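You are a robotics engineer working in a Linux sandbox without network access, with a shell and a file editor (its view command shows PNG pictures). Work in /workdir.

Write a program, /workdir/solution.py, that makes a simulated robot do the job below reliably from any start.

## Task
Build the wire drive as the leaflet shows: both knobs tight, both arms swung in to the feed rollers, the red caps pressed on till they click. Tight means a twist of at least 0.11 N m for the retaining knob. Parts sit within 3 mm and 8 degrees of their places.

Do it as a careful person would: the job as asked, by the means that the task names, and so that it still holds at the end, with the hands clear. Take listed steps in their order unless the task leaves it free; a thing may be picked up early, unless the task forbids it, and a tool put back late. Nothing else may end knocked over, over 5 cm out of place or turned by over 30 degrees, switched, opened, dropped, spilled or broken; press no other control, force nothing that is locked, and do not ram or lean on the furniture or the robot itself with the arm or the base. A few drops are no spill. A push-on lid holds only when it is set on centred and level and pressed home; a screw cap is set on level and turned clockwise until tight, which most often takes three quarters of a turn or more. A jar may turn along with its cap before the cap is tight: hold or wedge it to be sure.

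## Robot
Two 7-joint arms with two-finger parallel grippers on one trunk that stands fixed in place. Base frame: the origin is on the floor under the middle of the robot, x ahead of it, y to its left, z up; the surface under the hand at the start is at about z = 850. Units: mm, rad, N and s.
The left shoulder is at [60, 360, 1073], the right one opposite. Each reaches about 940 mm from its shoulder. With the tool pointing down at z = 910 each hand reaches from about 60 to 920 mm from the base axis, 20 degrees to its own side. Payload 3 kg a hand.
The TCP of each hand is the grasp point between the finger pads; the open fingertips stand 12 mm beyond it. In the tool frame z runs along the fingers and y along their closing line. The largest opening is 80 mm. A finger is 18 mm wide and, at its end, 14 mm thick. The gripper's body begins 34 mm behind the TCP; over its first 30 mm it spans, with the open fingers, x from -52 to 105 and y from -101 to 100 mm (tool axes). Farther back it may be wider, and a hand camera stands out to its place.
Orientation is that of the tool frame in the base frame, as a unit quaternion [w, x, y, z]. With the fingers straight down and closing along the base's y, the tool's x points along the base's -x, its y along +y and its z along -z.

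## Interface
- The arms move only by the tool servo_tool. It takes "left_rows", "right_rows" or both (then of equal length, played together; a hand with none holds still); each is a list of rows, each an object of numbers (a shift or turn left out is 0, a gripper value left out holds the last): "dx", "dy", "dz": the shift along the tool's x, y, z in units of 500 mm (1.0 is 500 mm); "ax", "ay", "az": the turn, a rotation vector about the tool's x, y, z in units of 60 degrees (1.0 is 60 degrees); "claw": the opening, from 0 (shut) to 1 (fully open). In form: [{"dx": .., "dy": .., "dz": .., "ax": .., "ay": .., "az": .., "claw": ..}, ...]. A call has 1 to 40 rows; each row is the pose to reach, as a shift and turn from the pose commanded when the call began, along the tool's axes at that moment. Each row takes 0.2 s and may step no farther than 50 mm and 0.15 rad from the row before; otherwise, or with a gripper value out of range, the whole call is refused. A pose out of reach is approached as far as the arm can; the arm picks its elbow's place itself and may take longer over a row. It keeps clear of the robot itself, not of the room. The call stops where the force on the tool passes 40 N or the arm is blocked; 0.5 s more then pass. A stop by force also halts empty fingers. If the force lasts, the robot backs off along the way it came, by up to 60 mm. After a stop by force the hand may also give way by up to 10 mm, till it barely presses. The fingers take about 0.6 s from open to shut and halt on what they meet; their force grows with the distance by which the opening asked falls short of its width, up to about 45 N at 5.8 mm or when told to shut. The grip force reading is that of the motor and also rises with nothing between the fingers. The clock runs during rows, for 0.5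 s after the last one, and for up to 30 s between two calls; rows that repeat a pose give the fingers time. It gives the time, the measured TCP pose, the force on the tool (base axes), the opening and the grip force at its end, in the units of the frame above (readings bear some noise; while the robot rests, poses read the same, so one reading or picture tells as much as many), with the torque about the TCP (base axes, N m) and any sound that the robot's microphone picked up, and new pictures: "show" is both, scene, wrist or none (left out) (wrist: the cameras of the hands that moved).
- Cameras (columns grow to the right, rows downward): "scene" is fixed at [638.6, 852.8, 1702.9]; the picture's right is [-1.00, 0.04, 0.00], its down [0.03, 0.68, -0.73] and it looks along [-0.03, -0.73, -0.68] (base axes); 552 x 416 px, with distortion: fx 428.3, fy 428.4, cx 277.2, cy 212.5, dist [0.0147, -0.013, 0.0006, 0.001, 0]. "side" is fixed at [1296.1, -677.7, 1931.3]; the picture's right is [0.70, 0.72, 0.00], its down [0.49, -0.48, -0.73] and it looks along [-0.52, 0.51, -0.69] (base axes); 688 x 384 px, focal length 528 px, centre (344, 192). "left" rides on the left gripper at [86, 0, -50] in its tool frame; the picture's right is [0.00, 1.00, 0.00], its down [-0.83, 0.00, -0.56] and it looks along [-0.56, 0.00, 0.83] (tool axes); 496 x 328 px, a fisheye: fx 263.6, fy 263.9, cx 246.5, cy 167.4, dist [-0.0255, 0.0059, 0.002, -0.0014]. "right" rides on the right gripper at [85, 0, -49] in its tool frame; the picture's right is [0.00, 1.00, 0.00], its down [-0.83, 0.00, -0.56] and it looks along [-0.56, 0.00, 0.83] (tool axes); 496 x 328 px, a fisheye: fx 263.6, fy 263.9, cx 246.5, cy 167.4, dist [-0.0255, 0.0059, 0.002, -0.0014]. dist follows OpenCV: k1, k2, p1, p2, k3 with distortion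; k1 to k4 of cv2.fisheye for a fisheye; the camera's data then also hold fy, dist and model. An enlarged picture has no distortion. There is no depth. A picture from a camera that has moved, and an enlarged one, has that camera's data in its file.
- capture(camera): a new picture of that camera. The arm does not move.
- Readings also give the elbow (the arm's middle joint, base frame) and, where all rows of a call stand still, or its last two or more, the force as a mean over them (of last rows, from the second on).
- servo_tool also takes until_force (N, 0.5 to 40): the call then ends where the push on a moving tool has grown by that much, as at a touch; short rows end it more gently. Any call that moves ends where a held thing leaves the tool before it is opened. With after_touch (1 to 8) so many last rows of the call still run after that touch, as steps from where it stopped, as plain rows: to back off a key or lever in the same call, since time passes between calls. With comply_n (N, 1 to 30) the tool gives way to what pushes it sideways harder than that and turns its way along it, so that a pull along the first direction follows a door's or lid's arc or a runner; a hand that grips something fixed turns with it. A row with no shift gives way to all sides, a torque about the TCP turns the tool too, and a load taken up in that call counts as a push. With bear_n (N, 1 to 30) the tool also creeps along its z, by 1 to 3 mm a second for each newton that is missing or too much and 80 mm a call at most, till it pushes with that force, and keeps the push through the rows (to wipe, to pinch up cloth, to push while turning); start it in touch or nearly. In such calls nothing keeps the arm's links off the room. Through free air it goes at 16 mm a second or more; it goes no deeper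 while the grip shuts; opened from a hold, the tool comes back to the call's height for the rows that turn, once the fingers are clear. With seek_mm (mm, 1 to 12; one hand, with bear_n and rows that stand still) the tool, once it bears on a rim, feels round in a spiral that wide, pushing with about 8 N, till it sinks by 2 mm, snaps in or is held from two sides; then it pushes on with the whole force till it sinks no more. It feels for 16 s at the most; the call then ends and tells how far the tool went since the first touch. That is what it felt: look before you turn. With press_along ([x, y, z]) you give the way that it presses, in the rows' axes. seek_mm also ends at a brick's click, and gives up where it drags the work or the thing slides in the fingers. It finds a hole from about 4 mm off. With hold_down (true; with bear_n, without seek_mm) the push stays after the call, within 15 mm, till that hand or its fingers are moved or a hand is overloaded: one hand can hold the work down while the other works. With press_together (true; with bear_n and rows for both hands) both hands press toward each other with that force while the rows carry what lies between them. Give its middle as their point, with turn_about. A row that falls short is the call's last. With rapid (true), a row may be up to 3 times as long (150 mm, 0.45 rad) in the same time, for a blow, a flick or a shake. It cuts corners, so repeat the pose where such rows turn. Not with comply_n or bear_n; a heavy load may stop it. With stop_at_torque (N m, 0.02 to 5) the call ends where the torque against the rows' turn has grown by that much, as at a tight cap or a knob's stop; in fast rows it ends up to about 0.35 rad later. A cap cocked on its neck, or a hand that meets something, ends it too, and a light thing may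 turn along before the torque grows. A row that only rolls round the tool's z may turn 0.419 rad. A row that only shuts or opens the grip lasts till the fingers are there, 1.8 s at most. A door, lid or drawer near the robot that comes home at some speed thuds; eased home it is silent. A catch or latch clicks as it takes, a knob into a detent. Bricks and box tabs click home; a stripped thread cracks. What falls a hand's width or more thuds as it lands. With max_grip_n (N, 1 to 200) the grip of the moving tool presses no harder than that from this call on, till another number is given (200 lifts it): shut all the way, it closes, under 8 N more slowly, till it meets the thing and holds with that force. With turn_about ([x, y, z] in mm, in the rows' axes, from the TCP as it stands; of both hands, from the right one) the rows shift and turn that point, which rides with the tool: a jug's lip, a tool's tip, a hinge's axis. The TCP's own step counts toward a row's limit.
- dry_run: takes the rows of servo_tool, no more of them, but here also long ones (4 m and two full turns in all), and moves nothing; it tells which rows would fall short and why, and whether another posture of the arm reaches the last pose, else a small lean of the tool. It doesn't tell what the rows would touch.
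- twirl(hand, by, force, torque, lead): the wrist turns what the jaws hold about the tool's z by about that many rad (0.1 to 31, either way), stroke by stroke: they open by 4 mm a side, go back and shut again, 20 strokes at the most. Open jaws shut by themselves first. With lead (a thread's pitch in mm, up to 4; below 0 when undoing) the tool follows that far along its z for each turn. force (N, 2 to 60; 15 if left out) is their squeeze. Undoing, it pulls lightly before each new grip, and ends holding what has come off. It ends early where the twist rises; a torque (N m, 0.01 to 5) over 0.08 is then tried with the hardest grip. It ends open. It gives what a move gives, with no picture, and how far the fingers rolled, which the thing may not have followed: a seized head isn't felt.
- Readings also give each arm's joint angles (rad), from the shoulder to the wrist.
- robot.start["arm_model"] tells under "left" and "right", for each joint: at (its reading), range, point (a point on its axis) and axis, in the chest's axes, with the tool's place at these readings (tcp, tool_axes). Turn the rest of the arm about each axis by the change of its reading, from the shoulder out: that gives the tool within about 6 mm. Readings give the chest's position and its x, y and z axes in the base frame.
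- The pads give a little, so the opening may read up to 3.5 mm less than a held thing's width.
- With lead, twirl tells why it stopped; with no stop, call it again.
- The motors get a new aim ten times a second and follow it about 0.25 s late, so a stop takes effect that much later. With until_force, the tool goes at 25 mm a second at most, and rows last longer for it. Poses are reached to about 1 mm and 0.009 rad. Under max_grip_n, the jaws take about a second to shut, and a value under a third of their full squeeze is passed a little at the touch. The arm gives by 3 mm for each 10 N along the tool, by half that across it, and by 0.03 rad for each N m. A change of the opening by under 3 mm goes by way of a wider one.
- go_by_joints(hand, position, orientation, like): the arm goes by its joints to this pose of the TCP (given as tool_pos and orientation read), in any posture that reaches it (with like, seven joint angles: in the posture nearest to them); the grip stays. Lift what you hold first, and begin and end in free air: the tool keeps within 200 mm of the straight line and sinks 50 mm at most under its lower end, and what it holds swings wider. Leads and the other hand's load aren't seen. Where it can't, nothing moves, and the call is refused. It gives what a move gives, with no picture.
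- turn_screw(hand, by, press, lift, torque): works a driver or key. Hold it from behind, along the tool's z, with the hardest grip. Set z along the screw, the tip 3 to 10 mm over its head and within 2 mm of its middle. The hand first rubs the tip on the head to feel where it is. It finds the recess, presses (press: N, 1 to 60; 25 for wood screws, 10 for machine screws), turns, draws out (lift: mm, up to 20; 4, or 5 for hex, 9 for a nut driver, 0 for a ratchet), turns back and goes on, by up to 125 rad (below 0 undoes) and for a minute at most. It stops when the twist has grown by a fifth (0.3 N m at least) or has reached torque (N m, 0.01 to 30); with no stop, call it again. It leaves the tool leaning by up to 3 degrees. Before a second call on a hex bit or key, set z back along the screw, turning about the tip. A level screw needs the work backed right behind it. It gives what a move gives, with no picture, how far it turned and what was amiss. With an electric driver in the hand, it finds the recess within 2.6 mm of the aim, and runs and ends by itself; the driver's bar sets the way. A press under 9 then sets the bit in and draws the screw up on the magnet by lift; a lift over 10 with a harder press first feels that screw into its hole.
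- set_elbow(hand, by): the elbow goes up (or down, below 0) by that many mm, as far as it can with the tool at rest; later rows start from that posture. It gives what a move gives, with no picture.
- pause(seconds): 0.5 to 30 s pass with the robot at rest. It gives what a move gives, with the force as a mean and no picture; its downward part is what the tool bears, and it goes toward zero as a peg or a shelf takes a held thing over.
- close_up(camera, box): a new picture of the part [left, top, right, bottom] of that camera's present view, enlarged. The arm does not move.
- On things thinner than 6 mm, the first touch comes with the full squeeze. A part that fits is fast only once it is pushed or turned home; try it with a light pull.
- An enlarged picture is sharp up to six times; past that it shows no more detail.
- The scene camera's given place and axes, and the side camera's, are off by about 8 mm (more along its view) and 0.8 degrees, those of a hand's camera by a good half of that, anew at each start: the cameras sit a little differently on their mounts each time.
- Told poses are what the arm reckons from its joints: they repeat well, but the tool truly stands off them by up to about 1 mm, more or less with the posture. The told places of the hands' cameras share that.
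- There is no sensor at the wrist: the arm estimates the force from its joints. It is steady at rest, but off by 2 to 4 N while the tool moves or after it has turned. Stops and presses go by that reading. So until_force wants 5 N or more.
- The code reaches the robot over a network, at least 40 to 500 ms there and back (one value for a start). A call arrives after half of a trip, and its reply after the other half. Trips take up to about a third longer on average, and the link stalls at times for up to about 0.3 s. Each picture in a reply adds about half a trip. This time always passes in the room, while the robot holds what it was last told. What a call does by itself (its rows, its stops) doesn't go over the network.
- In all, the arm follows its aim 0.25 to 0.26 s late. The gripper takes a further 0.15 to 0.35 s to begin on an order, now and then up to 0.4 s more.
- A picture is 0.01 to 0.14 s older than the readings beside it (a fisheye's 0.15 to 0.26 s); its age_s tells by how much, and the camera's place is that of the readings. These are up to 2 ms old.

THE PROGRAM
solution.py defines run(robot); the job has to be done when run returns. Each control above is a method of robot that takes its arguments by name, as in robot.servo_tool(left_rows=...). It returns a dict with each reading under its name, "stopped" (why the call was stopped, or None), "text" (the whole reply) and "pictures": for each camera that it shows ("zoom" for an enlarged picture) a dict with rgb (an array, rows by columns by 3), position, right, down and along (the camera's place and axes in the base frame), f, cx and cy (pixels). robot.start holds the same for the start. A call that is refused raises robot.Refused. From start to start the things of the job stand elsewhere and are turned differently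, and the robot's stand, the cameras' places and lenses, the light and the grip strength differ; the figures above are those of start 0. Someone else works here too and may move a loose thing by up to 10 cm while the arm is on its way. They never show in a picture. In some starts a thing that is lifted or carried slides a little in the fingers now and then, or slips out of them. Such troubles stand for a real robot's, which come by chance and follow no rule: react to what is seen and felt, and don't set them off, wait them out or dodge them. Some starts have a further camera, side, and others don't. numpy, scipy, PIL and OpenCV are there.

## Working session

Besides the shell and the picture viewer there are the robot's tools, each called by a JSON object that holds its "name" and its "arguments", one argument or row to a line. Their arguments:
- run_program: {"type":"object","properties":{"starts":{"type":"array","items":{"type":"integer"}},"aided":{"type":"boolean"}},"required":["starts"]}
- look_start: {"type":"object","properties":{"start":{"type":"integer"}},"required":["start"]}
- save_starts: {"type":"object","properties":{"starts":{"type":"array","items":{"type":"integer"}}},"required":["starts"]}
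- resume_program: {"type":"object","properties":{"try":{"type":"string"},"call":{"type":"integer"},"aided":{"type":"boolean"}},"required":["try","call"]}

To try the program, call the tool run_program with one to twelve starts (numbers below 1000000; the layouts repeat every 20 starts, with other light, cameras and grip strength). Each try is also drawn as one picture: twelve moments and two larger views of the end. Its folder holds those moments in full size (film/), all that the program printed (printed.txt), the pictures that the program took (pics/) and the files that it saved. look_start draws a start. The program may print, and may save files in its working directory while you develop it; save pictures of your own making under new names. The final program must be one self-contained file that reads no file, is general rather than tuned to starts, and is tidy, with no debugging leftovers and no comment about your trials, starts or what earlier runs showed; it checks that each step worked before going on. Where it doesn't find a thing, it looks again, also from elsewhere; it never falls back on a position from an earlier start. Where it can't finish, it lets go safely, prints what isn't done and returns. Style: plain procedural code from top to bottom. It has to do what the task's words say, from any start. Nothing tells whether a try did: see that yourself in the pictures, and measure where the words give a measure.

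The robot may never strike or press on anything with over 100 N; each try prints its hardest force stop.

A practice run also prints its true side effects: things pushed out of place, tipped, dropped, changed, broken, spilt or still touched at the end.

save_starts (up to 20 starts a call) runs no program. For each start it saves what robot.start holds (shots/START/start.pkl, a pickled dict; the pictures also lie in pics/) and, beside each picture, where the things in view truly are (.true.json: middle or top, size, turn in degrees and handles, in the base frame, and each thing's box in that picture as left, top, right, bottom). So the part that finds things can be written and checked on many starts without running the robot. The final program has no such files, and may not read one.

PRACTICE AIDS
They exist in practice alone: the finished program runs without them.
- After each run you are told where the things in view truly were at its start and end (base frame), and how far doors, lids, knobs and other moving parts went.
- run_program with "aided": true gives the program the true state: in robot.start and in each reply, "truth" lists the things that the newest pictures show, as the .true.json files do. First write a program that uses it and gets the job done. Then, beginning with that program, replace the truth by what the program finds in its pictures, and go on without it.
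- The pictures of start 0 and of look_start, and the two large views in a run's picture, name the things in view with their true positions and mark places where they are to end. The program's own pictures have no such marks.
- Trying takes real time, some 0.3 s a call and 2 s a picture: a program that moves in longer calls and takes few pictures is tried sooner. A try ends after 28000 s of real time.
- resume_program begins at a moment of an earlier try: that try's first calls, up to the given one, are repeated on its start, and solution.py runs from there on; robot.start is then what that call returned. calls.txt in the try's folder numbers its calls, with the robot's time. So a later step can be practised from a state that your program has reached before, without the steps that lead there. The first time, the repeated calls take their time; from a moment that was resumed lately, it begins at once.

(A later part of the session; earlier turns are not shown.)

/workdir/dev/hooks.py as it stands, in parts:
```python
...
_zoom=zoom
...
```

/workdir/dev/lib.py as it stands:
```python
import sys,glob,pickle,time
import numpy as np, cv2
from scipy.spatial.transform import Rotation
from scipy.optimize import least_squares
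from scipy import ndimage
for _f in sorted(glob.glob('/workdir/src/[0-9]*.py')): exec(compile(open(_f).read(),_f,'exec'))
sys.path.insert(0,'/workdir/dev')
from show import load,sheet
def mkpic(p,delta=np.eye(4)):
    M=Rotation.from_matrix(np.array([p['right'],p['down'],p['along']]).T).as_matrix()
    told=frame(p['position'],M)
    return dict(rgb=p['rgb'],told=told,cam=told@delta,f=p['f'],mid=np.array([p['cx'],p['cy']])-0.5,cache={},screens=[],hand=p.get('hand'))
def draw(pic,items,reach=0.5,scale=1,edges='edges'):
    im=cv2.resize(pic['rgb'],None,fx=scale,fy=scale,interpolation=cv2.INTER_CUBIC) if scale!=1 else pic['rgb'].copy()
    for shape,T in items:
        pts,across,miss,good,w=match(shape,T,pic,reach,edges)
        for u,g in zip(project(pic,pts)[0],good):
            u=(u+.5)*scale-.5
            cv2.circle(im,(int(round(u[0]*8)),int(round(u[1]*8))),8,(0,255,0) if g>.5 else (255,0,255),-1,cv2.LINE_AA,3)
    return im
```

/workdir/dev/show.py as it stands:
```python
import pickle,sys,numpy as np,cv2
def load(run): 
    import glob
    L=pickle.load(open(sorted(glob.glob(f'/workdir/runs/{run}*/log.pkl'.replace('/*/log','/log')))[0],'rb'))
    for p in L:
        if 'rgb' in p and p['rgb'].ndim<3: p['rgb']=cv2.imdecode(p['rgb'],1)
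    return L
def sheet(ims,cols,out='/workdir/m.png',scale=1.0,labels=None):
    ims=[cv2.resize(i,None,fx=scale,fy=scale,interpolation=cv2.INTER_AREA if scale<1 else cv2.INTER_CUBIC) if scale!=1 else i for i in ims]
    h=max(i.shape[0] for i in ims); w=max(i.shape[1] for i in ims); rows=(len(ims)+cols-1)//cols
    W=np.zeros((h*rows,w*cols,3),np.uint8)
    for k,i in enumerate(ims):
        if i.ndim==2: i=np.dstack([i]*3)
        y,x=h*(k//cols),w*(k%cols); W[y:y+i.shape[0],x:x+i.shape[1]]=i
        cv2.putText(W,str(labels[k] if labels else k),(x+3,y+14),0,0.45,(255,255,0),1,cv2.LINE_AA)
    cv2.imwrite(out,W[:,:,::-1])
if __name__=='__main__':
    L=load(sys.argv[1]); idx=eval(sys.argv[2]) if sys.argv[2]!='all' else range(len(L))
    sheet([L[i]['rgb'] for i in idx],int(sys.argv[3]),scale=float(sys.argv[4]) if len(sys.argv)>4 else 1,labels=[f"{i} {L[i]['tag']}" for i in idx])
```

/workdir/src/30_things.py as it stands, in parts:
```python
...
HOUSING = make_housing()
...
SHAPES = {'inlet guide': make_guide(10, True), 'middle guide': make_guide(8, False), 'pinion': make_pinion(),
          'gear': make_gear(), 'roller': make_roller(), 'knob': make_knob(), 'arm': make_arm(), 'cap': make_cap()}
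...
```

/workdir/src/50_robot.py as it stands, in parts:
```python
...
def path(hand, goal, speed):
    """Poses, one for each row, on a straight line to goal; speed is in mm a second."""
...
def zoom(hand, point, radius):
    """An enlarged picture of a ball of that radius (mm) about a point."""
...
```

```bash
cd /workdir; ls runs/017_start17 runs/017_start0; cat runs/017_start17/printed.txt | tail -20; tail -5 runs/017_start17/calls.txt; cut -c1-230 runs/017_start17/trace.txt | tail -75
```

```text
runs/017_start0:
calls.txt
film
film.png
log.pkl
pics
printed.txt
solution.py
trace.txt

runs/017_start17:
calls.txt
film
film.png
pics
printed.txt
solution.py
trace.txt
first gear: the first gear is not seen in its place
first gear: the first gear is not seen in its place
437 725.1 s servo_tool
438 726.0 s servo_tool
439 727.0 s servo_tool
440 782.0 s twirl
441 782.1 s close_up
[ 239    351s]    measure_site: share 0.49 moved [ 0.52 -0.3   0.02 -0.17] (cpu 0s, pics 60..60)
[ 243    357s]       play {'until_force': 7} -> [543.2  51.7 913.6] aim [542.9  52.  908.1] F [-1.2  1.   0.4] gap 40.2 | stopped in row 12 (left hand): the force on the tool changed by as muc | 
[ 246    361s]    on_pin: share 0.17 None (cpu 0s, pics 61..61)
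[ 246    361s]    install TROUBLE: the first gear is not seen in its place pics 59..61
[ 252    366s]    look_around: arm [ -78. -399.  -22.] t1 m170; arm [ 98. 316. -21.] t1 m173; gear [ 25. 388. -28.] t4 m134; roller [  27. -362.  -28.] t0 m91; knob [ 108. -292.  -23.] t3 m89; cap [ 55. 177. -40.] t0 m77; cap [  5
[ 252    366s]    recover:  (cpu 3s, pics 62..62)
[ 256    374s]    inspect: [542.9  52.4 900. ] tilt 0 yaw -0 share 0.56 moved 0.4 (cpu 1s, pics 63..64)
[ 256    374s]    plan_pick: left lean 0 yaw -102 width 41 open 55 inhand tilt 0 (cpu 3s)
[ 263    386s]       play {'until_force': 7} -> [542.6  53.  914.3] aim [543.1  53.1 915. ] F [0.  1.3 0.5] gap 54.9 | None | 
[ 265    390s]    pick: gap 40.2 share 0.59 P [ 0.  0. 15.] tilt 180 yaw 79 (cpu 0s, pics 65..65)
[ 266    390s]    measure_held: True share 0.69 P [-0.38 -0.17 13.85] axis [-0. -0. -1.] (cpu 0s, pics 66..66)
[ 270    395s]    measure_held: True share 0.76 P [-0.42 -0.16 13.89] axis [-0. -0. -1.] (cpu 0s, pics 67..67)
[ 272    396s]    measure_site: share 0.55 moved [-0.01  0.08  0.02  0.04] (cpu 0s, pics 68..68)
[ 276    403s]       play {'until_force': 7} -> [542.9  53.2 914.6] aim [542.9  52.9 909. ] F [1.2 1.  1.1] gap 40.2 | stopped in row 12 (left hand): the force on the tool changed by as muc | 
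[ 279    406s]    on_pin: share 0.19 None (cpu 0s, pics 69..69)
[ 279    406s]    install TROUBLE: the first gear is not seen in its place pics 67..69
[ 285    411s]    look_around: arm [ -78. -399.  -22.] t1 m170; arm [ 98. 316. -21.] t1 m173; gear [ 25. 388. -28.] t4 m134; roller [  27. -362.  -28.] t0 m91; knob [ 108. -292.  -23.] t3 m89; cap [ 55. 177. -41.] t0 m77; cap [  5
[ 285    411s]    recover:  (cpu 4s, pics 70..70)
[ 289    420s]    inspect: [543.   52.7 900. ] tilt 0 yaw 20 share 0.52 moved 0.1 (cpu 1s, pics 71..72)
[ 289    420s]    plan_pick: left lean 0 yaw -107 width 41 open 55 inhand tilt 0 (cpu 3s)
[ 296    432s]       play {'until_force': 7} -> [543.7  53.8 914.8] aim [543.7  54.2 915. ] F [ 0.2 -0.1  1. ] gap 54.9 | None | 
[ 298    436s]    pick: gap 40.5 share 0.58 P [ 0.  0. 15.] tilt 180 yaw 53 (cpu 0s, pics 73..73)
[ 299    436s]    measure_held: True share 0.68 P [-1.08 -0.19 14.34] axis [ 0.  0. -1.] (cpu 0s, pics 74..74)
[ 303    441s]    measure_held: True share 0.69 P [-1.21 -0.19 14.43] axis [ 0.  0. -1.] (cpu 0s, pics 75..75)
[ 305    442s]    measure_site: share 0.55 moved [ 0.07  0.31  0.   -0.1 ] (cpu 0s, pics 76..76)
[ 309    449s]       play {'until_force': 7} -> [542.9  54.4 914.9] aim [543.6  54.7 909.5] F [-0.1  0.5 -0.4] gap 40.5 | stopped in row 12 (left hand): the force on the tool changed by as muc | 
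[ 312    452s]    on_pin: share 0.60 off [-0.03 -0.35  0.53] yaw 50.0 (cpu 0s, pics 77..77)
[ 312    452s]    install: True (cpu 1s, pics 75..77)
[ 312    452s] == second gear
[ 317    461s]    inspect: [586.1 405.2 866. ] tilt 0 yaw 19 share 0.67 moved 0.7 (cpu 1s, pics 78..79)
[ 317    461s]    plan_pick: left lean 0 yaw -41 width 41 open 55 inhand tilt 0 (cpu 1s)
[ 324    472s]       play {'until_force': 7} -> [586.7 404.5 879.3] aim [586.6 404.7 879.8] F [-1.3  0.1 -0.3] gap 54.9 | None | 
[ 326    476s]    pick: gap 40.2 share 0.71 P [ 0.   0.  13.8] tilt 180 yaw 120 (cpu 0s, pics 80..80)
[ 327    476s]    measure_held: True share 0.78 P [ 0.5  -0.15 13.05] axis [-0.  0. -1.] (cpu 0s, pics 81..81)
[ 331    482s]    measure_held: True share 0.71 P [ 0.56 -0.19 13.  ] axis [-0.  0. -1.] (cpu 0s, pics 82..82)
[ 333    484s]    measure_site: share 0.53 moved [ 0.38 -0.56  0.02  0.  ] (cpu 0s, pics 83..83)
[ 335    489s]       play {'until_force': 7} -> [543.5 -20.1 913.5] aim [543.6 -20.  908.1] F [-0.6  1.4  0.1] gap 40.2 | stopped in row 12 (left hand): the force on the tool changed by as muc | 
[ 338    492s]    on_pin: share 0.63 off [-0.05  0.02  0.31] yaw -20.0 (cpu 0s, pics 84..84)
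[ 338    492s]    install: True (cpu 1s, pics 82..84)
[ 338    492s] == first roller
[ 347    507s]    inspect: [ 653.6 -173.   850. ] tilt 0 yaw 17 share 0.58 moved 0.4 (cpu 1s, pics 85..86)
[ 347    507s]    plan_pick: right lean 0 yaw -83 width 37 open 51 inhand tilt 0 (cpu 0s)
[ 355    518s]       play {'until_force': 7} -> [ 654.3 -172.5  863.5] aim [ 653.8 -173.2  864.2] F [ 1.3  0.2 -0.4] gap 50.7 | None | 
[ 357    522s]    pick: gap 36.0 share 0.83 P [ 0.  -0.  14.2] tilt 180 yaw 80 (cpu 0s, pics 87..87)
[ 358    522s]    measure_held: True share 0.80 P [-0.76  0.18 13.5 ] axis [-0.  0. -1.] (cpu 0s, pics 88..88)
[ 362    530s]    measure_held: True share 0.79 P [-0.79  0.2  13.55] axis [-0.  0. -1.] (cpu 0s, pics 89..89)
[ 364    532s]    measure_site: share 0.58 moved [-1.12  0.67 -0.    0.24] (cpu 0s, pics 90..90)
[ 368    538s]       play {'until_force': 7} -> [542.8  52.8 923.4] aim [542.2  52.1 918.7] F [-1.2 -0.6  1.1] gap 36.0 | stopped in row 9 (right hand): the force on the tool changed by as muc | 
[ 371    541s]    on_pin: share 0.78 off [0.08 0.05 0.17] yaw 170.3 (cpu 0s, pics 91..91)
[ 371    541s]    install: True (cpu 1s, pics 89..91)
[ 371    541s] == second roller
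[ 376    549s]    inspect: [ 588.8 -345.   866. ] tilt 0 yaw 20 share 0.62 moved 0.2 (cpu 1s, pics 92..93)
[ 376    549s]    plan_pick: right lean 0 yaw -40 width 37 open 51 inhand tilt 0 (cpu 1s)
[ 383    560s]       play {'until_force': 7} -> [ 588.9 -344.7  880.6] aim [ 588.9 -345.3  880.2] F [1.8 0.8 0.8] gap 51.0 | None | 
[ 385    564s]    pick: gap 36.0 share 0.89 P [-0.  -0.  14.2] tilt 180 yaw 119 (cpu 0s, pics 94..94)
[ 386    564s]    measure_held: True share 0.86 P [-0.07  0.2  14.32] axis [ 0.  0. -1.] (cpu 0s, pics 95..95)
[ 390    570s]    measure_held: True share 0.76 P [-0.12  0.19 14.35] axis [ 0.  0. -1.] (cpu 0s, pics 96..96)
[ 392    571s]    measure_site: share 0.53 moved [-0.05 -0.67 -0.02  0.14] (cpu 0s, pics 97..97)
[ 396    577s]       play {'until_force': 7} -> [542.6 -19.2 924.7] aim [542.  -19.8 919.5] F [ 2.1 -2.3 -2. ] gap 36.0 | stopped in row 10 (right hand): the force on the tool changed by as mu | 
[ 399    581s]    on_pin: share 0.76 off [ 0.57  0.22 -0.08] yaw -9.1 (cpu 0s, pics 98..98)
[ 399    581s]    install: True (cpu 1s, pics 96..98)
[ 399    581s] == first knob
[ 408    596s]    inspect: [457.3 -23.8 850. ] tilt 0 yaw 20 share 0.49 moved 1.3 (cpu 1s, pics 99..100)
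[ 408    596s]    plan_pick: left lean 0 yaw -20 width 28 open 42 inhand tilt 0 (cpu 1s)
[ 416    610s]       play {'until_force': 7} -> [458.1 -24.4 872. ] aim [457.6 -24.3 871.5] F [-0.7  0.6 -0.4] gap 42.0 | None | 
[ 418    613s]    pick: gap 26.7 share 0.79 P [-0.   0.  21.5] tilt 180 yaw 140 (cpu 0s, pics 101..101)
[ 419    613s]    measure_held: True share 0.60 P [ 0.76 -0.2  21.39] axis [-0. -0. -1.] (cpu 0s, pics 102..102)
[ 423    619s]    measure_held: True share 0.46 P [ 0.66 -0.21 21.45] axis [-0. -0. -1.] (cpu 0s, pics 103..103)
[ 425    621s]    measure_site: share 0.60 moved [ 0.49  0.11 -0.   -0.25] (cpu 0s, pics 104..104)
[ 429    626s]       play {'until_force': 6} -> [543.2  52.3 951.8] aim [543.2  52.2 945. ] F [0.  1.1 0.5] gap 26.7 | stopped in row 4 (left hand): the force on the tool changed by as much | 
[ 430    656s]       twirl 8 -> [542.6  52.8 950.2] gap 42.0 None | ['fingers rolled: 7.994']
[ 431    656s]    on_pin: share 0.67 off [-0.06  0.35  6.83] yaw -42.8 (cpu 0s, pics 105..105)
[ 435    724s]       twirl 14 -> [542.9  53.1 947.3] gap 42.0 None | ['fingers rolled: 13.998']
[ 436    724s]    on_pin: share 0.58 off [-0.27  0.21  3.85] yaw -39.1 (cpu 0s, pics 106..106)
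[ 440    782s]       twirl 14 -> [541.9  52.6 946.7] gap 41.7 None | ['fingers rolled: 13.998']
```

```bash
cd /workdir && cut -c1-200 runs/017_start0/trace.txt
```

```text
[   3      5s]    find_housing: [560.7  12.8 897.5] tilt 0 yaw -0 (cpu 0s, pics 0..0)
[  23     44s]       play {'until_force': 5} -> [514.2  92.  912.4] aim [514.   91.9 904.2] F [ 0.2 -1.2  0.7] gap 0.0 | stopped in row 8 (left hand): the force on the tool changed by as much | 
[  24     46s]    calibrate: left [561.93  16.96 900.37] yaw -0.07 (cpu 6s, pics 1..8)
[  48    106s]       play {'until_force': 5} -> [514.3 -58.1 912.3] aim [514.3 -58.1 904.6] F [-0.8 -1.6  0.1] gap 0.0 | stopped in row 8 (right hand): the force on the tool changed by as muc | 
[  49    108s]    calibrate: right [562.21  16.92 900.29] yaw 0.03 (cpu 5s, pics 9..16)
[ 115    161s]    survey: 2 boards; arm [-129. -113.  -37.] t0 m189; arm [106. 307. -23.] t1 m210; inlet guide [-131.  230.  -35.] t1 m73; middle guide [  -5. -125.  -35.] t1 m42; middle guide [  86. 
[ 115    161s] == inlet guide
[ 122    200s]    inspect: [430.5 246.5 850.3] tilt 0 yaw 157 share 0.63 moved 0.5 (cpu 1s, pics 31..32)
[ 122    200s]    plan_pick: left lean 0 yaw 157 width 26 open 40 inhand tilt 0 (cpu 0s)
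[ 128    212s]       play {'until_force': 7} -> [430.5 246.5 881.8] aim [430.5 246.7 881.3] F [-0.3 -0.9 -0.4] gap 39.7 | None | 
[ 130    215s]    pick: gap 25.0 share 0.62 P [ 0.  0. 31.] tilt 180 yaw 180 (cpu 0s, pics 33..33)
[ 131    215s]    measure_held: True share 0.76 P [-0.44 -0.06 31.31] axis [-0.  0. -1.] (cpu 0s, pics 34..34)
[ 135    223s]    measure_held: True share 0.70 P [-0.71 -0.01 31.61] axis [-0.  0. -1.] (cpu 0s, pics 35..35)
[ 137    224s]    measure_site: share 0.49 moved [-0.18  0.97 -0.01 -0.1 ] (cpu 0s, pics 36..36)
[ 141    231s]       play {'until_force': 7} -> [562.1 105.7 932. ] aim [562.  106.7 927. ] F [-0.1  0.1  2.5] gap 25.0 | stopped in row 7 (left hand): the force on the tool changed by as much | 
[ 144    235s]    on_pin: share 0.61 off [ 0.23 -0.57  0.15] yaw -90.0 (cpu 0s, pics 37..37)
[ 144    235s]    install: True (cpu 1s, pics 35..37)
[ 144    235s] == middle guide
[ 150    248s]    inspect: [ 648.4 -311.4  866.3] tilt 0 yaw 83 share 0.55 moved 2.0 (cpu 2s, pics 38..39)
[ 150    248s]    plan_pick: right lean 0 yaw -7 width 16 open 30 inhand tilt 0 (cpu 0s)
[ 157    262s]       play {'until_force': 7} -> [ 648.  -311.5  893. ] aim [ 648.1 -311.1  892.3] F [-0.3  0.3  0.8] gap 30.1 | None | 
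[ 159    265s]    pick: gap 15.4 share 0.86 P [ 0.  0. 26.] tilt 180 yaw 90 (cpu 0s, pics 40..40)
[ 160    265s]    measure_held: True share 0.83 P [-0.51  0.11 26.72] axis [-0.  0. -1.] (cpu 0s, pics 41..41)
[ 164    271s]    measure_held: True share 0.81 P [-0.73 -0.05 27.01] axis [-0.  0. -1.] (cpu 0s, pics 42..42)
[ 166    273s]    measure_site: share 0.34 moved [ 0.08 -0.9   0.01  0.17] (cpu 3s, pics 43..43)
[ 170    282s]       play {'until_force': 7} -> [561.9  17.1 927. ] aim [561.5  17.1 922.4] F [-0.9 -2.2  2.3] gap 15.4 | stopped in row 7 (right hand): the force on the tool changed by as muc | 
[ 173    286s]    on_pin: share 0.89 off [-0.27 -0.23  0.34] yaw 90.0 (cpu 0s, pics 44..44)
[ 173    286s]    install: True (cpu 3s, pics 42..44)
[ 173    286s] == pinion
[ 182    302s]    inspect: [433.1 137.  850.3] tilt 0 yaw 9 share 0.65 moved 1.0 (cpu 1s, pics 45..46)
[ 182    302s]    plan_pick: left lean 0 yaw -71 width 20 open 34 inhand tilt 0 (cpu 1s)
[ 190    316s]       play {'until_force': 7} -> [432.9 136.2 875.9] aim [433.1 136.7 876. ] F [-0.3 -0.4  1.5] gap 34.2 | None | 
[ 192    319s]    pick: gap 18.2 share 0.64 P [-0.   0.  25.7] tilt 180 yaw 100 (cpu 0s, pics 47..47)
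[ 193    319s]    measure_held: True share 0.63 P [ 0.08 -0.15 26.23] axis [-0.  0. -1.] (cpu 0s, pics 48..48)
[ 197    325s]    measure_held: True share 0.54 P [-0.17 -0.18 26.49] axis [-0.  0. -1.] (cpu 0s, pics 49..49)
[ 199    327s]    measure_site: share 0.36 moved [-0.68  0.3   0.   -0.08] (cpu 0s, pics 50..50)
[ 203    333s]       play {'until_force': 7} -> [525.   17.4 944.2] aim [524.9  17.5 921.9] F [-0.9  2.   0.2] gap 18.2 | stopped in row 4 (left hand): the force on the tool changed by as much | 
[ 204    334s]       play {'until_force': 12} -> [525.2  17.3 944.1] aim [525.   17.4 918.4] F [-0.4 -0.2  0.7] gap 18.2 | stopped in row 4 (left hand): the force on the tool changed by as much | 
[ 205    338s]       play {'bear_n': 10, 'seek_mm': 3} -> [526.6  16.7 926.1] aim [525.2  17.3 944.1] F [ 1.1 -0.8  2. ] gap 18.2 | stopped in row 2 (left hand): it sank and bears again, or is held fr
[ 208    342s]    on_pin: share 0.60 off [ 1.02 -0.46 -0.61] yaw 40.1 (cpu 0s, pics 51..51)
[ 208    342s]    install: True (cpu 1s, pics 49..51)
[ 208    342s] == first gear
[ 213    350s]    inspect: [477.3 353.8 866.3] tilt 0 yaw 1 share 0.66 moved 1.0 (cpu 1s, pics 52..53)
[ 213    350s]    plan_pick: left lean 0 yaw -49 width 41 open 55 inhand tilt 0 (cpu 1s)
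[ 220    362s]       play {'until_force': 7} -> [477.  354.4 880.2] aim [477.1 353.8 880.1] F [1.6 0.1 0.9] gap 55.0 | None | 
[ 222    366s]    pick: gap 40.6 share 0.73 P [ 0.  -0.  13.8] tilt 180 yaw 130 (cpu 0s, pics 54..54)
[ 223    366s]    measure_held: True share 0.77 P [-0.34  0.02 13.84] axis [-0. -0. -1.] (cpu 0s, pics 55..55)
[ 227    373s]    measure_held: True share 0.70 P [-0.29  0.02 13.79] axis [ 0. -0. -1.] (cpu 0s, pics 56..56)
[ 229    374s]    measure_site: share 0.55 moved [ 0.53 -0.48 -0.02 -0.14] (cpu 0s, pics 57..57)
[ 232    381s]       play {'until_force': 7} -> [543.3  53.1 914.4] aim [542.9  53.1 909.2] F [ 0.8  0.2 -0.3] gap 40.6 | stopped in row 12 (left hand): the force on the tool changed by as muc | 
[ 235    385s]    on_pin: share 0.49 off [0.11 0.21 0.12] yaw -30.0 (cpu 0s, pics 58..58)
[ 235    385s]    install: True (cpu 1s, pics 56..58)
[ 235    385s] == second gear
[ 240    394s]    inspect: [576.2 379.9 866.3] tilt 0 yaw 1 share 0.63 moved 0.2 (cpu 1s, pics 59..60)
[ 240    394s]    plan_pick: left lean 0 yaw -39 width 41 open 55 inhand tilt 0 (cpu 1s)
[ 245    404s]       play {'until_force': 7} -> [576.3 379.6 881.1] aim [576.2 379.9 880.1] F [0.8 0.4 1. ] gap 54.7 | None | 
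[ 247    408s]    pick: gap 40.6 share 0.74 P [-0.   0.  13.8] tilt 180 yaw 140 (cpu 0s, pics 61..61)
[ 248    408s]    measure_held: True share 0.72 P [ 0.07  0.02 14.53] axis [-0. -0. -1.] (cpu 0s, pics 62..62)
[ 252    415s]    measure_held: True share 0.68 P [ 0.03 -0.01 14.59] axis [-0. -0. -1.] (cpu 0s, pics 63..63)
[ 254    417s]    measure_site: share 0.56 moved [ 0.02  0.12 -0.01  0.04] (cpu 0s, pics 64..64)
[ 258    424s]       play {'until_force': 7} -> [543.2 -18.8 914.9] aim [543.2 -19.3 910. ] F [ 1.3 -0.2 -0.4] gap 40.6 | stopped in row 13 (left hand): the force on the tool changed by as muc | 
[ 261    428s]    on_pin: share 0.60 off [0.22 0.19 0.1 ] yaw -39.9 (cpu 0s, pics 65..65)
[ 261    428s]    install: True (cpu 1s, pics 63..65)
[ 261    428s] == first roller
[ 269    440s]    inspect: [435.2  60.7 850.3] tilt 0 yaw 8 share 0.64 moved 1.2 (cpu 1s, pics 66..67)
[ 269    440s]    plan_pick: left lean 0 yaw -12 width 37 open 51 inhand tilt 0 (cpu 0s)
[ 277    455s]       play {'until_force': 7} -> [435.9  60.3 865.3] aim [435.3  60.8 864.5] F [-1.2 -0.9  1.3] gap 50.6 | None | 
[ 279    459s]    pick: gap 36.2 share 0.90 P [-0.   0.  14.2] tilt 180 yaw 162 (cpu 0s, pics 68..68)
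[ 280    459s]    measure_held: True share 0.83 P [ 0.68 -0.04 14.85] axis [-0.  0. -1.] (cpu 0s, pics 69..69)
[ 284    466s]    measure_held: True share 0.73 P [ 0.58 -0.08 14.94] axis [-0.  0. -1.] (cpu 0s, pics 70..70)
[ 286    468s]    measure_site: share 0.58 moved [ 0.16 -0.06 -0.02  0.  ] (cpu 0s, pics 71..71)
[ 290    474s]       play {'until_force': 7} -> [543.7  52.2 935.4] aim [543.   52.3 920.3] F [ 0.4 -0.3 -2.6] gap 36.2 | stopped in row 6 (left hand): the force on the tool changed by as much | 
[ 291    476s]       play {'until_force': 12} -> [543.5  52.5 925.3] aim [543.7  52.2 916.8] F [-1.4 -1.3  0.8] gap 36.2 | stopped in row 7 (left hand): the force on the tool changed by as much | 
[ 294    480s]    on_pin: share 0.78 off [-0.18  0.21 -0.41] yaw -59.9 (cpu 0s, pics 72..72)
[ 294    480s]    install: True (cpu 1s, pics 70..72)
[ 294    480s] == second roller
[ 303    497s]    inspect: [ 526.2 -231.4  866.2] tilt 0 yaw -13 share 0.63 moved 1.2 (cpu 1s, pics 73..74)
[ 303    497s]    plan_pick: right lean 0 yaw -33 width 37 open 51 inhand tilt 0 (cpu 1s)
[ 311    510s]       play {'until_force': 7} -> [ 526.4 -231.9  880.3] aim [ 526.7 -231.3  880.4] F [ 1.  -0.4 -0.4] gap 50.9 | None | 
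[ 313    514s]    pick: gap 35.8 share 0.87 P [ 0.  -0.  14.2] tilt 180 yaw 160 (cpu 0s, pics 75..75)
[ 314    514s]    measure_held: True share 0.83 P [ 0.13 -0.03 14.09] axis [-0. -0. -1.] (cpu 0s, pics 76..76)
[ 318    520s]    measure_held: True share 0.79 P [ 0.19 -0.01 14.05] axis [-0. -0. -1.] (cpu 0s, pics 77..77)
[ 320    521s]    measure_site: share 0.64 moved [-0.3   0.01  0.    0.21] (cpu 0s, pics 78..78)
[ 324    528s]       play {'until_force': 7} -> [543.6 -19.7 924.4] aim [543.3 -19.9 919.4] F [-1.3  0.6  2.2] gap 35.8 | stopped in row 9 (right hand): the force on the tool changed by as muc | 
[ 327    532s]    on_pin: share 0.76 off [ 0.98 -0.09  0.21] yaw -48.2 (cpu 0s, pics 79..79)
[ 327    532s]    install: True (cpu 1s, pics 77..79)
[ 327    532s] == first knob
[ 335    544s]    inspect: [ 607.1 -180.4  850.2] tilt 0 yaw -0 share 0.47 moved 1.8 (cpu 1s, pics 80..81)
[ 335    544s]    plan_pick: right lean 0 yaw -90 width 28 open 42 inhand tilt 0 (cpu 0s)
[ 343    557s]       play {'until_force': 7} -> [ 606.7 -180.5  872.1] aim [ 607.3 -180.5  871.7] F [ 0.3 -2.   3.8] gap 41.9 | None | 
[ 345    561s]    pick: gap 26.6 share 0.78 P [-0.  -0.  21.5] tilt 180 yaw 89 (cpu 0s, pics 82..82)
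[ 346    561s]    measure_held: True share 0.65 P [-0.02 -0.04 21.6 ] axis [-0.  0. -1.] (cpu 0s, pics 83..83)
[ 349    567s]    measure_held: True share 0.57 P [ 0.03 -0.08 21.59] axis [-0.  0. -1.] (cpu 0s, pics 84..84)
[ 351    568s]    measure_site: share 0.36 moved [-0.2   0.07  0.    0.02] (cpu 0s, pics 85..85)
[ 355    574s]       play {'until_force': 6} -> [542.6  52.8 951.7] aim [542.6  53.  945.3] F [ 0.  -1.5 -1.1] gap 26.6 | stopped in row 4 (right hand): the force on the tool changed by as muc | 
[ 356    614s]       twirl 8 -> [542.7  52.8 950.5] gap 41.9 None | ['fingers rolled: 7.994']
[ 357    614s]    on_pin: share 0.65 off [0.2  0.19 6.34] yaw 78.5 (cpu 0s, pics 86..86)
[ 361    672s]       twirl 14 -> [542.3  52.6 946.7] gap 41.9 None | ['fingers rolled: 13.998']
[ 362    672s]    on_pin: share 0.63 off [ 0.13 -0.27  3.69] yaw 77.6 (cpu 0s, pics 87..87)
[ 366    740s]       twirl 14 -> [542.7  53.3 945.6] gap 41.9 None | ['fingers rolled: 13.998']
[ 367    740s]    on_pin: share 0.64 off [-0.08  0.2   0.62] yaw 77.5 (cpu 0s, pics 88..88)
[ 371    759s]       twirl 14 -> [542.8  52.7 943.6] gap 41.9 the twist at the wrist rose to the torque asked for | ['fingers rolled: 1.501']
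[ 372    759s]    on_pin: share 0.64 off [ 0.57 -0.28  0.4 ] yaw 77.4 (cpu 0s, pics 89..89)
[ 373    761s]    install: True (cpu 2s, pics 84..89)
[ 373    761s] == second knob
[ 380    771s]    inspect: [ 625.7 -259.3  866.2] tilt 0 yaw 35 share 0.60 moved 1.0 (cpu 1s, pics 90..91)
[ 380    771s]    plan_pick: right lean 0 yaw -35 width 28 open 42 inhand tilt 0 (cpu 1s)
[ 388    785s]       play {'until_force': 7} -> [ 625.2 -259.3  888.1] aim [ 625.4 -259.1  887.7] F [ 1.3 -0.7  2. ] gap 41.9 | None | 
[ 390    789s]    pick: gap 26.9 share 0.75 P [-0.  -0.  21.5] tilt 180 yaw 111 (cpu 0s, pics 92..92)
[ 391    789s]    measure_held: True share 0.57 P [-0.29 -0.08 21.9 ] axis [-0.  0. -1.] (cpu 0s, pics 93..93)
[ 394    794s]    measure_held: True share 0.60 P [-0.27 -0.1  21.91] axis [-0.  0. -1.] (cpu 0s, pics 94..94)
[ 396    796s]    measure_site: share 0.37 moved [ 1.58 -0.16 -0.    0.13] (cpu 1s, pics 95..95)
[ 400    803s]       play {'until_force': 6} -> [544.1 -19.  953.7] aim [544.1 -19.3 945.7] F [ 0.3  0.3 -1. ] gap 26.9 | stopped in row 3 (right hand): the force on the tool changed by as muc | 
[ 401    842s]       twirl 8 -> [542.9 -19.4 952.5] gap 41.6 None | ['fingers rolled: 7.994']
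[ 402    842s]    on_pin: share 0.63 off [-1.46  0.3   6.43] yaw 79.5 (cpu 24s, pics 96..96)
[ 406    924s]       twirl 14 -> [542.6 -19.5 949.3] gap 42.6 None | ['fingers rolled: 13.998']
[ 407    924s]    on_pin: share 0.66 off [-1.27 -0.15  3.79] yaw 80.3 (cpu 0s, pics 97..97)
[ 411    992s]       twirl 14 -> [542.6 -19.6 944.6] gap 41.9 None | ['fingers rolled: 13.998']
[ 412    992s]    on_pin: share 0.67 off [-1.76  0.15  1.03] yaw 82.6 (cpu 0s, pics 98..98)
[ 416   1013s]       twirl 14 -> [542.6 -19.5 944.7] gap 41.9 the twist at the wrist rose to the torque asked for | ['fingers rolled: 2.251']
[ 417   1013s]    on_pin: share 0.66 off [-1.32 -0.01  0.42] yaw 80.8 (cpu 0s, pics 99..99)
[ 418   1016s]    install: True (cpu 27s, pics 94..99)
[ 418   1016s] == first arm
[ 424   1028s]    inspect: [661.3 354.9 866.2] tilt 0 yaw -79 share 0.54 moved 1.5 (cpu 2s, pics 100..101)
[ 424   1028s]    plan_pick: left lean 0 yaw -109 width 22 open 36 inhand tilt 0 (cpu 1s)
[ 431   1040s]       play {'until_force': 7} -> [661.  354.6 888.1] aim [660.8 354.5 888.2] F [-0.6 -1.  -0.4] gap 35.8 | None | 
[ 433   1044s]    pick: gap 21.8 share 0.50 P [ 0.  0. 22.] tilt 180 yaw 150 (cpu 0s, pics 102..102)
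[ 434   1044s]    measure_held: True share 0.55 P [-0.48 -0.07 21.92] axis [-0.  0. -1.] (cpu 0s, pics 103..103)
[ 437   1049s]    measure_held: True share 0.55 P [-0.37 -0.04 21.91] axis [-0. -0. -1.] (cpu 0s, pics 104..104)
[ 439   1051s]    measure_site: share 0.37 moved [-0.96  0.69  0.   -0.11] (cpu 0s, pics 105..105)
[ 443   1057s]       play {'until_force': 7} -> [604.9 100.2 952.9] aim [604.9 100.  917.2] F [-1.4 -1.4 -0.1] gap 21.8 | stopped in row 4 (left hand): the force on the tool changed by as much | 
[ 444   1058s]       play {'until_force': 12} -> [604.9  99.9 952.9] aim [604.9 100.2 913.7] F [0.7 0.9 0.2] gap 21.8 | stopped in row 4 (left hand): the force on the tool changed by as much | 
[ 445   1063s]       play {'bear_n': 10, 'seek_mm': 3} -> [602.9  98.7 921.9] aim [604.9  99.9 952.9] F [ 0.8  0.6 -0.5] gap 21.8 | stopped in row 2 (left hand): it sank and bears again, or is held fr
[ 449   1069s]    on_pin: share 0.42 off [-1.26 -0.77 -0.13] yaw -118.4 (cpu 1s, pics 106..106)
[ 449   1069s]    install: True (cpu 1s, pics 104..106)
[ 449   1069s] == second arm
[ 458   1088s]    inspect: [ 412.4 -120.1  850.2] tilt 0 yaw 49 share 0.61 moved 1.5 (cpu 2s, pics 107..108)
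[ 458   1088s]    plan_pick: right lean 0 yaw 79 width 22 open 36 inhand tilt 0 (cpu 3s)
[ 466   1106s]       play {'until_force': 7} -> [ 412.1 -119.8  871.5] aim [ 412.  -119.5  872.2] F [ 0.9 -0.5  0.8] gap 35.8 | None | 
[ 468   1110s]    pick: gap 21.4 share 0.60 P [ 0.  0. 22.] tilt 180 yaw -150 (cpu 0s, pics 109..109)
[ 469   1110s]    measure_held: True share 0.54 P [-1.58  0.18 21.48] axis [ 0. -0. -1.] (cpu 0s, pics 110..110)
[ 472   1115s]    measure_held: True share 0.58 P [-1.83  0.18 21.65] axis [ 0. -0. -1.] (cpu 0s, pics 111..111)
[ 474   1117s]    measure_site: share 0.37 moved [-0.24 -0.82  0.01 -0.11] (cpu 0s, pics 112..112)
[ 478   1124s]       play {'until_force': 7} -> [604.9 -66.  922.2] aim [605.2 -66.5 917. ] F [0.4 1.8 1.9] gap 21.4 | stopped in row 12 (right hand): the force on the tool changed by as mu | 
[ 482   1130s]    on_pin: share 0.49 off [-0.52 -0.04 -0.1 ] yaw 118.4 (cpu 1s, pics 113..113)
[ 482   1130s]    install: True (cpu 1s, pics 111..113)
[ 482   1130s] == first cap
[ 488   1145s]    inspect: [509.3 221.8 866.3] tilt 0 yaw 30 share 0.55 moved 0.5 (cpu 1s, pics 114..115)
[ 488   1145s]    plan_pick: left lean 0 yaw -60 width 20 open 34 inhand tilt 0 (cpu 2s)
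[ 493   1157s]       play {'until_force': 7} -> [509.3 221.7 881.4] aim [509.4 221.8 881.3] F [-0.5  0.4 -1.9] gap 34.2 | None | 
[ 495   1161s]    pick: gap 18.2 share 0.78 P [-0. -0. 15.] tilt 180 yaw 91 (cpu 0s, pics 116..116)
[ 496   1161s]    measure_held: True share 0.73 P [-0.56 -0.07 15.32] axis [ 0.  0. -1.] (cpu 0s, pics 117..117)
[ 500   1167s]    measure_held: True share 0.71 P [-0.64 -0.09 15.38] axis [ 0.  0. -1.] (cpu 0s, pics 118..118)
[ 502   1169s]    measure_site: share 0.42 moved [-0.73  0.67  0.    0.1 ] (cpu 0s, pics 119..119)
[ 506   1176s]       play {'until_force': 7} -> [603.4  99.  939.2] aim [602.5  99.7 933.7] F [ 0.2 -2.2  0.1] gap 18.2 | stopped in row 7 (left hand): the force on the tool changed by as much | 
[ 507   1177s]       HEARD ['heard: snap']
[ 507   1177s]       play {'until_force': 10} -> [603.5  98.7 938. ] aim [603.4  99.  930.7] F [-1.1 -1.6 -2. ] gap 18.2 | stopped in row 4 (left hand): the force on the tool changed by as much | hear
[ 510   1181s]    on_pin: share 0.74 off [ 0.56 -0.74 -0.26] yaw 39.0 (cpu 0s, pics 120..120)
[ 510   1181s]    install: True (cpu 1s, pics 118..120)
[ 510   1181s] == second cap
[ 519   1197s]    inspect: [ 615.4 -140.4  850.3] tilt 0 yaw 1 share 0.80 moved 1.2 (cpu 1s, pics 121..122)
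[ 519   1197s]    plan_pick: right lean 0 yaw 101 width 20 open 34 inhand tilt 0 (cpu 1s)
[ 527   1213s]       play {'until_force': 7} -> [ 615.2 -139.4  865.6] aim [ 615.  -139.6  865.3] F [-0.4  0.8 -0.1] gap 34.2 | None | 
[ 529   1217s]    pick: gap 18.9 share 0.88 P [-0. -0. 15.] tilt 180 yaw -81 (cpu 0s, pics 123..123)
[ 530   1217s]    measure_held: True share 0.72 P [-0.55 -0.03 15.41] axis [ 0. -0. -1.] (cpu 0s, pics 124..124)
[ 534   1225s]    measure_held: True share 0.73 P [-0.53 -0.02 15.41] axis [ 0. -0. -1.] (cpu 0s, pics 125..125)
[ 536   1227s]    measure_site: share 0.55 moved [ 0.42 -0.41 -0.    0.27] (cpu 0s, pics 126..126)
[ 538   1232s]       play {'until_force': 7} -> [604.2 -65.1 939.1] aim [603.7 -64.5 933.8] F [ 0.6  0.5 -1.5] gap 18.9 | stopped in row 6 (right hand): the force on the tool changed by as muc | 
[ 539   1233s]       HEARD ['heard: snap']
[ 539   1233s]       play {'until_force': 10} -> [604.6 -65.3 937.9] aim [604.2 -65.1 930.6] F [ 3.9 -0.3 -1.2] gap 18.9 | stopped in row 4 (right hand): the force on the tool changed by as muc | hear
[ 542   1237s]    on_pin: share 0.86 off [ 0.06 -0.42 -0.21] yaw -109.4 (cpu 0s, pics 127..127)
[ 542   1237s]    install: True (cpu 1s, pics 125..127)
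[ 544   1243s] end; real 1406
```

```bash
cd /workdir && free -m; cat /sys/fs/cgroup/memory.max /sys/fs/cgroup/memory.peak /sys/fs/cgroup/memory.events 2>/dev/null; dmesg 2>/dev/null | tail -5; ls -la runs/017_start0/log.pkl; nproc; python3 - <<'EOF'
import sys; sys.path.insert(0,'/workdir/dev')
from show import *
L=load('017_start0/')
import collections
print(collections.Counter(p['rgb'].shape for p in L[:-1]).most_common(6))
EOF
```

```text
               total        used        free      shared  buff/cache   available
Mem:            3984         283        3796          13          57        3701
Swap:              0           0           0
-rw-r--r-- 1 agent agent 20186941 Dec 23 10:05 runs/017_start0/log.pkl
2
[((496, 496, 3), 116), ((1000, 1000, 3), 12)]
```

View /workdir/runs/017_start0/film.png

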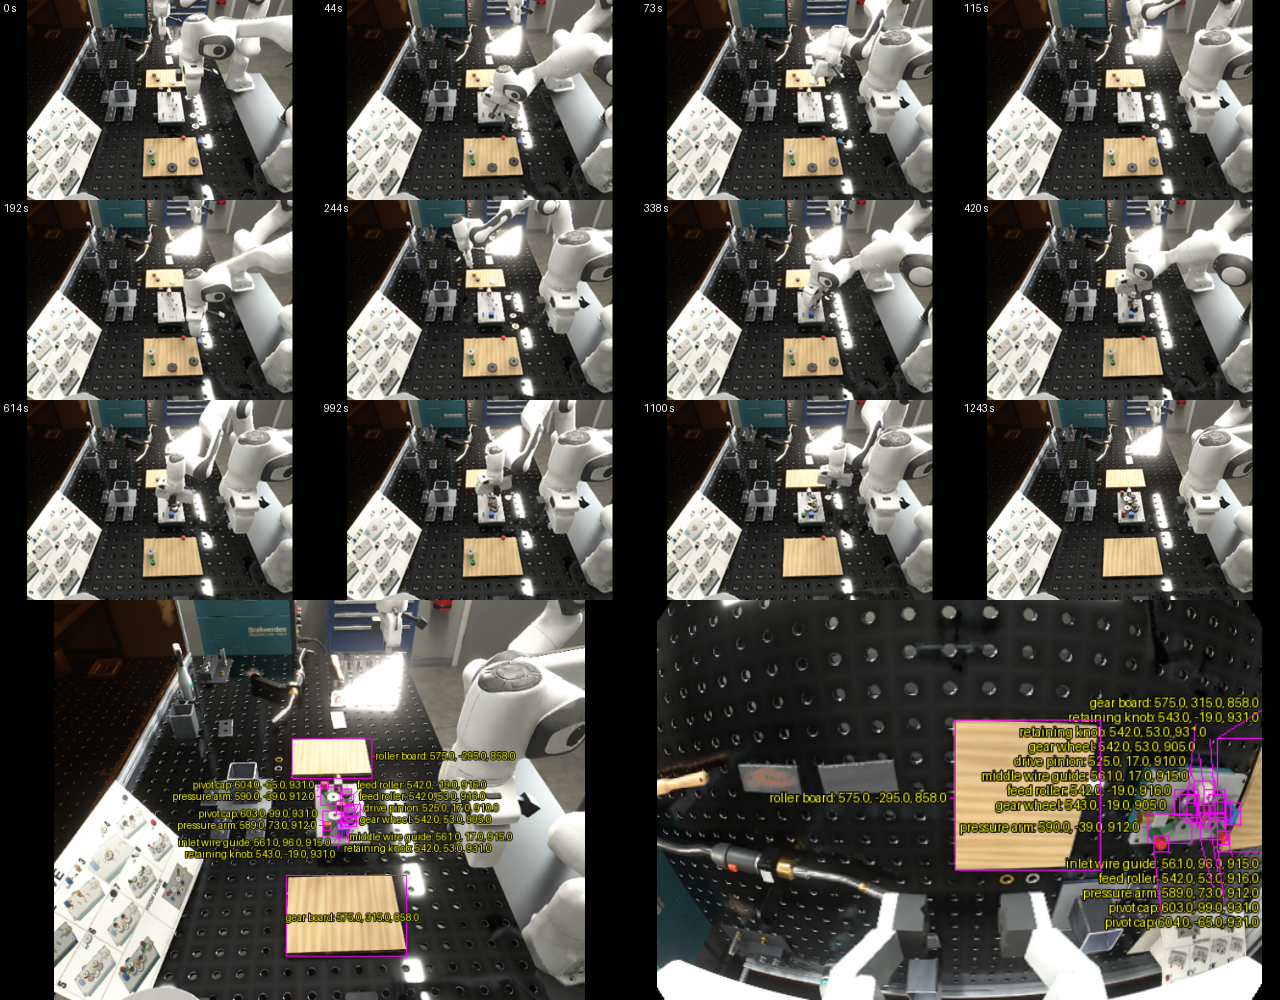

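```bash
cd /workdir && ls runs/017_start17/pics | sed -n '1,3p;85,100p'; grep -n "close_up" runs/017_start17/calls.txt | sed -n '96,110p'; head -c 600 runs/017_start17/pics/$(ls runs/017_start17/pics | sed -n 90p)
```

```text
000_left.json
000_left.png
000_right.json
095_zoom.json
095_zoom.png
096_zoom.json
096_zoom.png
097_zoom.json
097_zoom.png
098_zoom.json
098_zoom.png
102_zoom.json
102_zoom.png
104_zoom.json
104_zoom.png
105_zoom.json
105_zoom.png
106_zoom.json
106_zoom.png
222:222 328.3 s close_up
226:226 334.6 s close_up
233:233 344.1 s close_up
237:237 349.3 s close_up
239:239 350.7 s close_up
246:246 360.8 s close_up
249:249 365.8 s close_up
250:250 365.9 s close_up
251:251 366.0 s close_up
252:252 366.1 s close_up
254:254 370.9 s close_up
256:256 374.6 s close_up
259:259 381.2 s close_up
266:266 390.1 s close_up
270:270 394.8 s close_up
�PNG

IHDR���Ϊ�IDATx^l�ٷ�Yv݉ᶸ�{�""#23�e��j$W�a{�~��p���_W~�%˶���S��(R$E�"��̌>z���9�wn�|\�{���o��̵��k������������S�N����Z;u�����S�dmm����~�^r����]�r��^��uQ8��c}cc}m]w��-}����s���m�z郍������������|��]����u�����xV;����:�k�I/v�Vwq��Ç��F�%?�{^�:^;����{��>潨d�pW:��?��{�\I[�V]�^ǧ��������x�bw���~w��?�۽����v����������˗�������H�WGG/���N�<:����?uJߋ�6|��ܩ1�}�������oE���_�Q	U���_��uZ�$A����I�E��z-���k�V��@D1���Fh�a�r�^в�ݖ�c]ojL�����ۯ�Ax:ƥ~d��c��}J�'y:��:��	}�ȍ{��ԦdsS߉�Ο�~��+��/
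```

```bash
cd /workdir && ls runs/017_start17/pics | grep png | tr '\n' ' ' | cut -c1-1800; python3 - <<'EOF'
import sys,glob; sys.path.insert(0,'/workdir/dev')
from show import *
fs=sorted(glob.glob('/workdir/runs/017_start17/pics/*zoom.png'))
print(len(fs))
EOF
```

```text
000_left.png 000_right.png 000_scene.png 000_side.png 003_zoom.png 006_zoom.png 008_zoom.png 011_zoom.png 013_zoom.png 016_zoom.png 018_zoom.png 021_zoom.png 023_zoom.png 035_zoom.png 038_zoom.png 040_zoom.png 043_zoom.png 045_zoom.png 048_zoom.png 052_zoom.png 055_zoom.png 066_zoom.png 069_zoom.png 070_zoom.png 071_zoom.png 072_zoom.png 074_zoom.png 075_zoom.png 076_zoom.png 077_zoom.png 079_zoom.png 080_zoom.png 081_zoom.png 082_zoom.png 085_zoom.png 086_zoom.png 087_zoom.png 088_zoom.png 090_zoom.png 091_zoom.png 092_zoom.png 093_zoom.png 095_zoom.png 096_zoom.png 097_zoom.png 098_zoom.png 102_zoom.png 104_zoom.png 105_zoom.png 106_zoom.png 107_zoom.png 110_zoom.png 111_zoom.png 112_zoom.png 113_zoom.png 115_zoom.png 116_zoom.png 117_zoom.png 118_zoom.png 120_zoom.png 121_zoom.png 122_zoom.png 123_zoom.png 126_zoom.png 127_zoom.png 128_zoom.png 129_zoom.png 131_zoom.png 132_zoom.png 133_zoom.png 134_zoom.png 137_zoom.png 139_zoom.png 143_zoom.png 151_zoom.png 155_zoom.png 157_zoom.png 168_zoom.png 173_zoom.png 178_zoom.png 181_zoom.png 182_zoom.png 183_zoom.png 184_zoom.png 187_zoom.png 189_zoom.png 192_zoom.png 200_zoom.png 205_zoom.png 207_zoom.png 214_zoom.png 219_zoom.png 221_zoom.png 224_zoom.png 232_zoom.png 236_zoom.png 238_zoom.png 246_zoom.png 250_zoom.png 255_zoom.png 259_zoom.png 266_zoom.png 271_zoom.png 273_zoom.png 280_zoom.png 284_zoom.png 285_zoom.png 286_zoom.png 287_zoom.png 289_zoom.png 291_zoom.png 294_zoom.png 302_zoom.png 306_zoom.png 308_zoom.png 315_zoom.png 319_zoom.png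 320_zoom.png 321_zoom.png 322_zoom.png 324_zoom.png 326_zoom.png 329_zoom.png 337_zoom.png 341_zoom.png 343_zoom.png 350_zoom.png 354_zoom.png 356_zoom.png 359_zoom.png 366_zoom.png 371_zoom.png 373_zoom.png 378_zoom.png 383_zoom.png 387_zoom.png 392_zoom.png 399_zoom.png 403_
153
```

```bash
cd /workdir && python3 - <<'EOF'
import sys,glob; sys.path.insert(0,'/workdir/dev')
from show import *
sheet([cv2.imread(f'/workdir/runs/017_start17/pics/{n}_zoom.png')[:,:,::-1] for n in ('246','280','315')],3)
EOF
```

```text
(no output)
```

View /workdir/m.png

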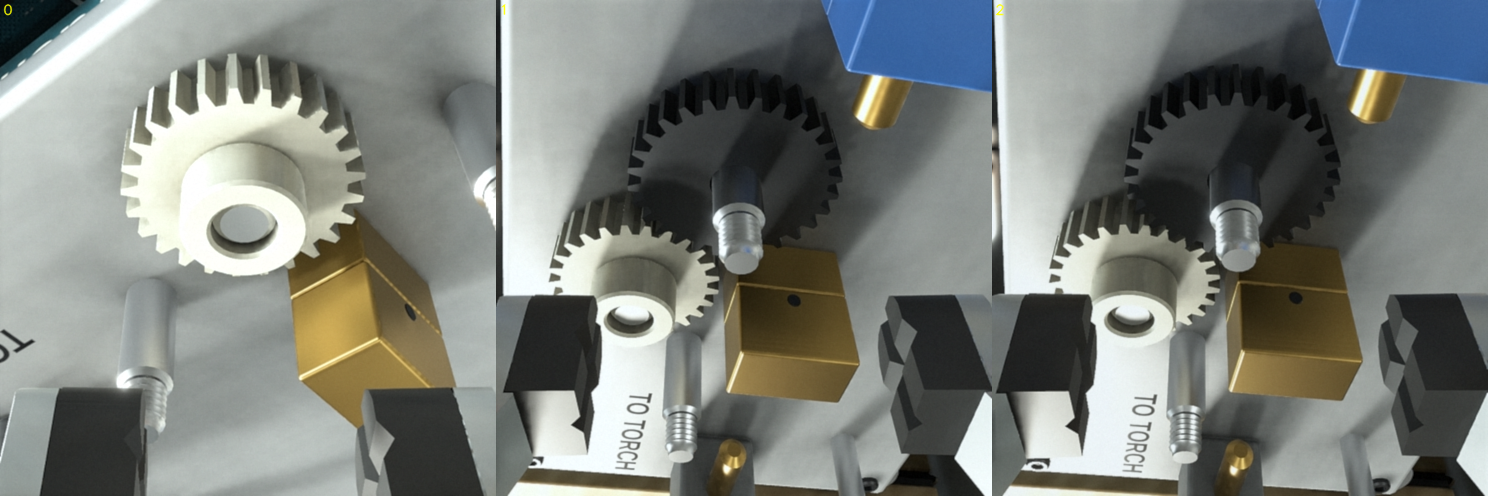

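```bash
cd /workdir && cat > dev/see.py <<'EOF'
# usage: see.py RUN 'indices or tag' cols [scale]
exec(open('/workdir/dev/lib.py').read())
L=load(sys.argv[1]+'/'); a=sys.argv[2]
idx=[i for i,p in enumerate(L) if p['tag']==a] or list(eval(a))
ims=[]
for i in idx:
    p=L[i]; p['cache']={}
    f=p.get('fit'); im=draw(p,[(HOUSING if f[0]=='housing' else SHAPES[f[0]],f[1])]) if f and '-r' not in sys.argv else p['rgb']
    ims.append(cv2.resize(im,(496,496),interpolation=cv2.INTER_AREA) if im.shape[0]>496 and '-b' not in sys.argv else im)
sheet(ims,int(sys.argv[3]),scale=float(sys.argv[4]) if len(sys.argv)>4 and sys.argv[4][0]!='-' else 1,labels=[f"{i} {L[i]['tag']}" for i in idx])
EOF
python3 dev/see.py 017_start0 '[36,43,50,57,71,85,95,105,112]' 3
```

```text
(no output)
```

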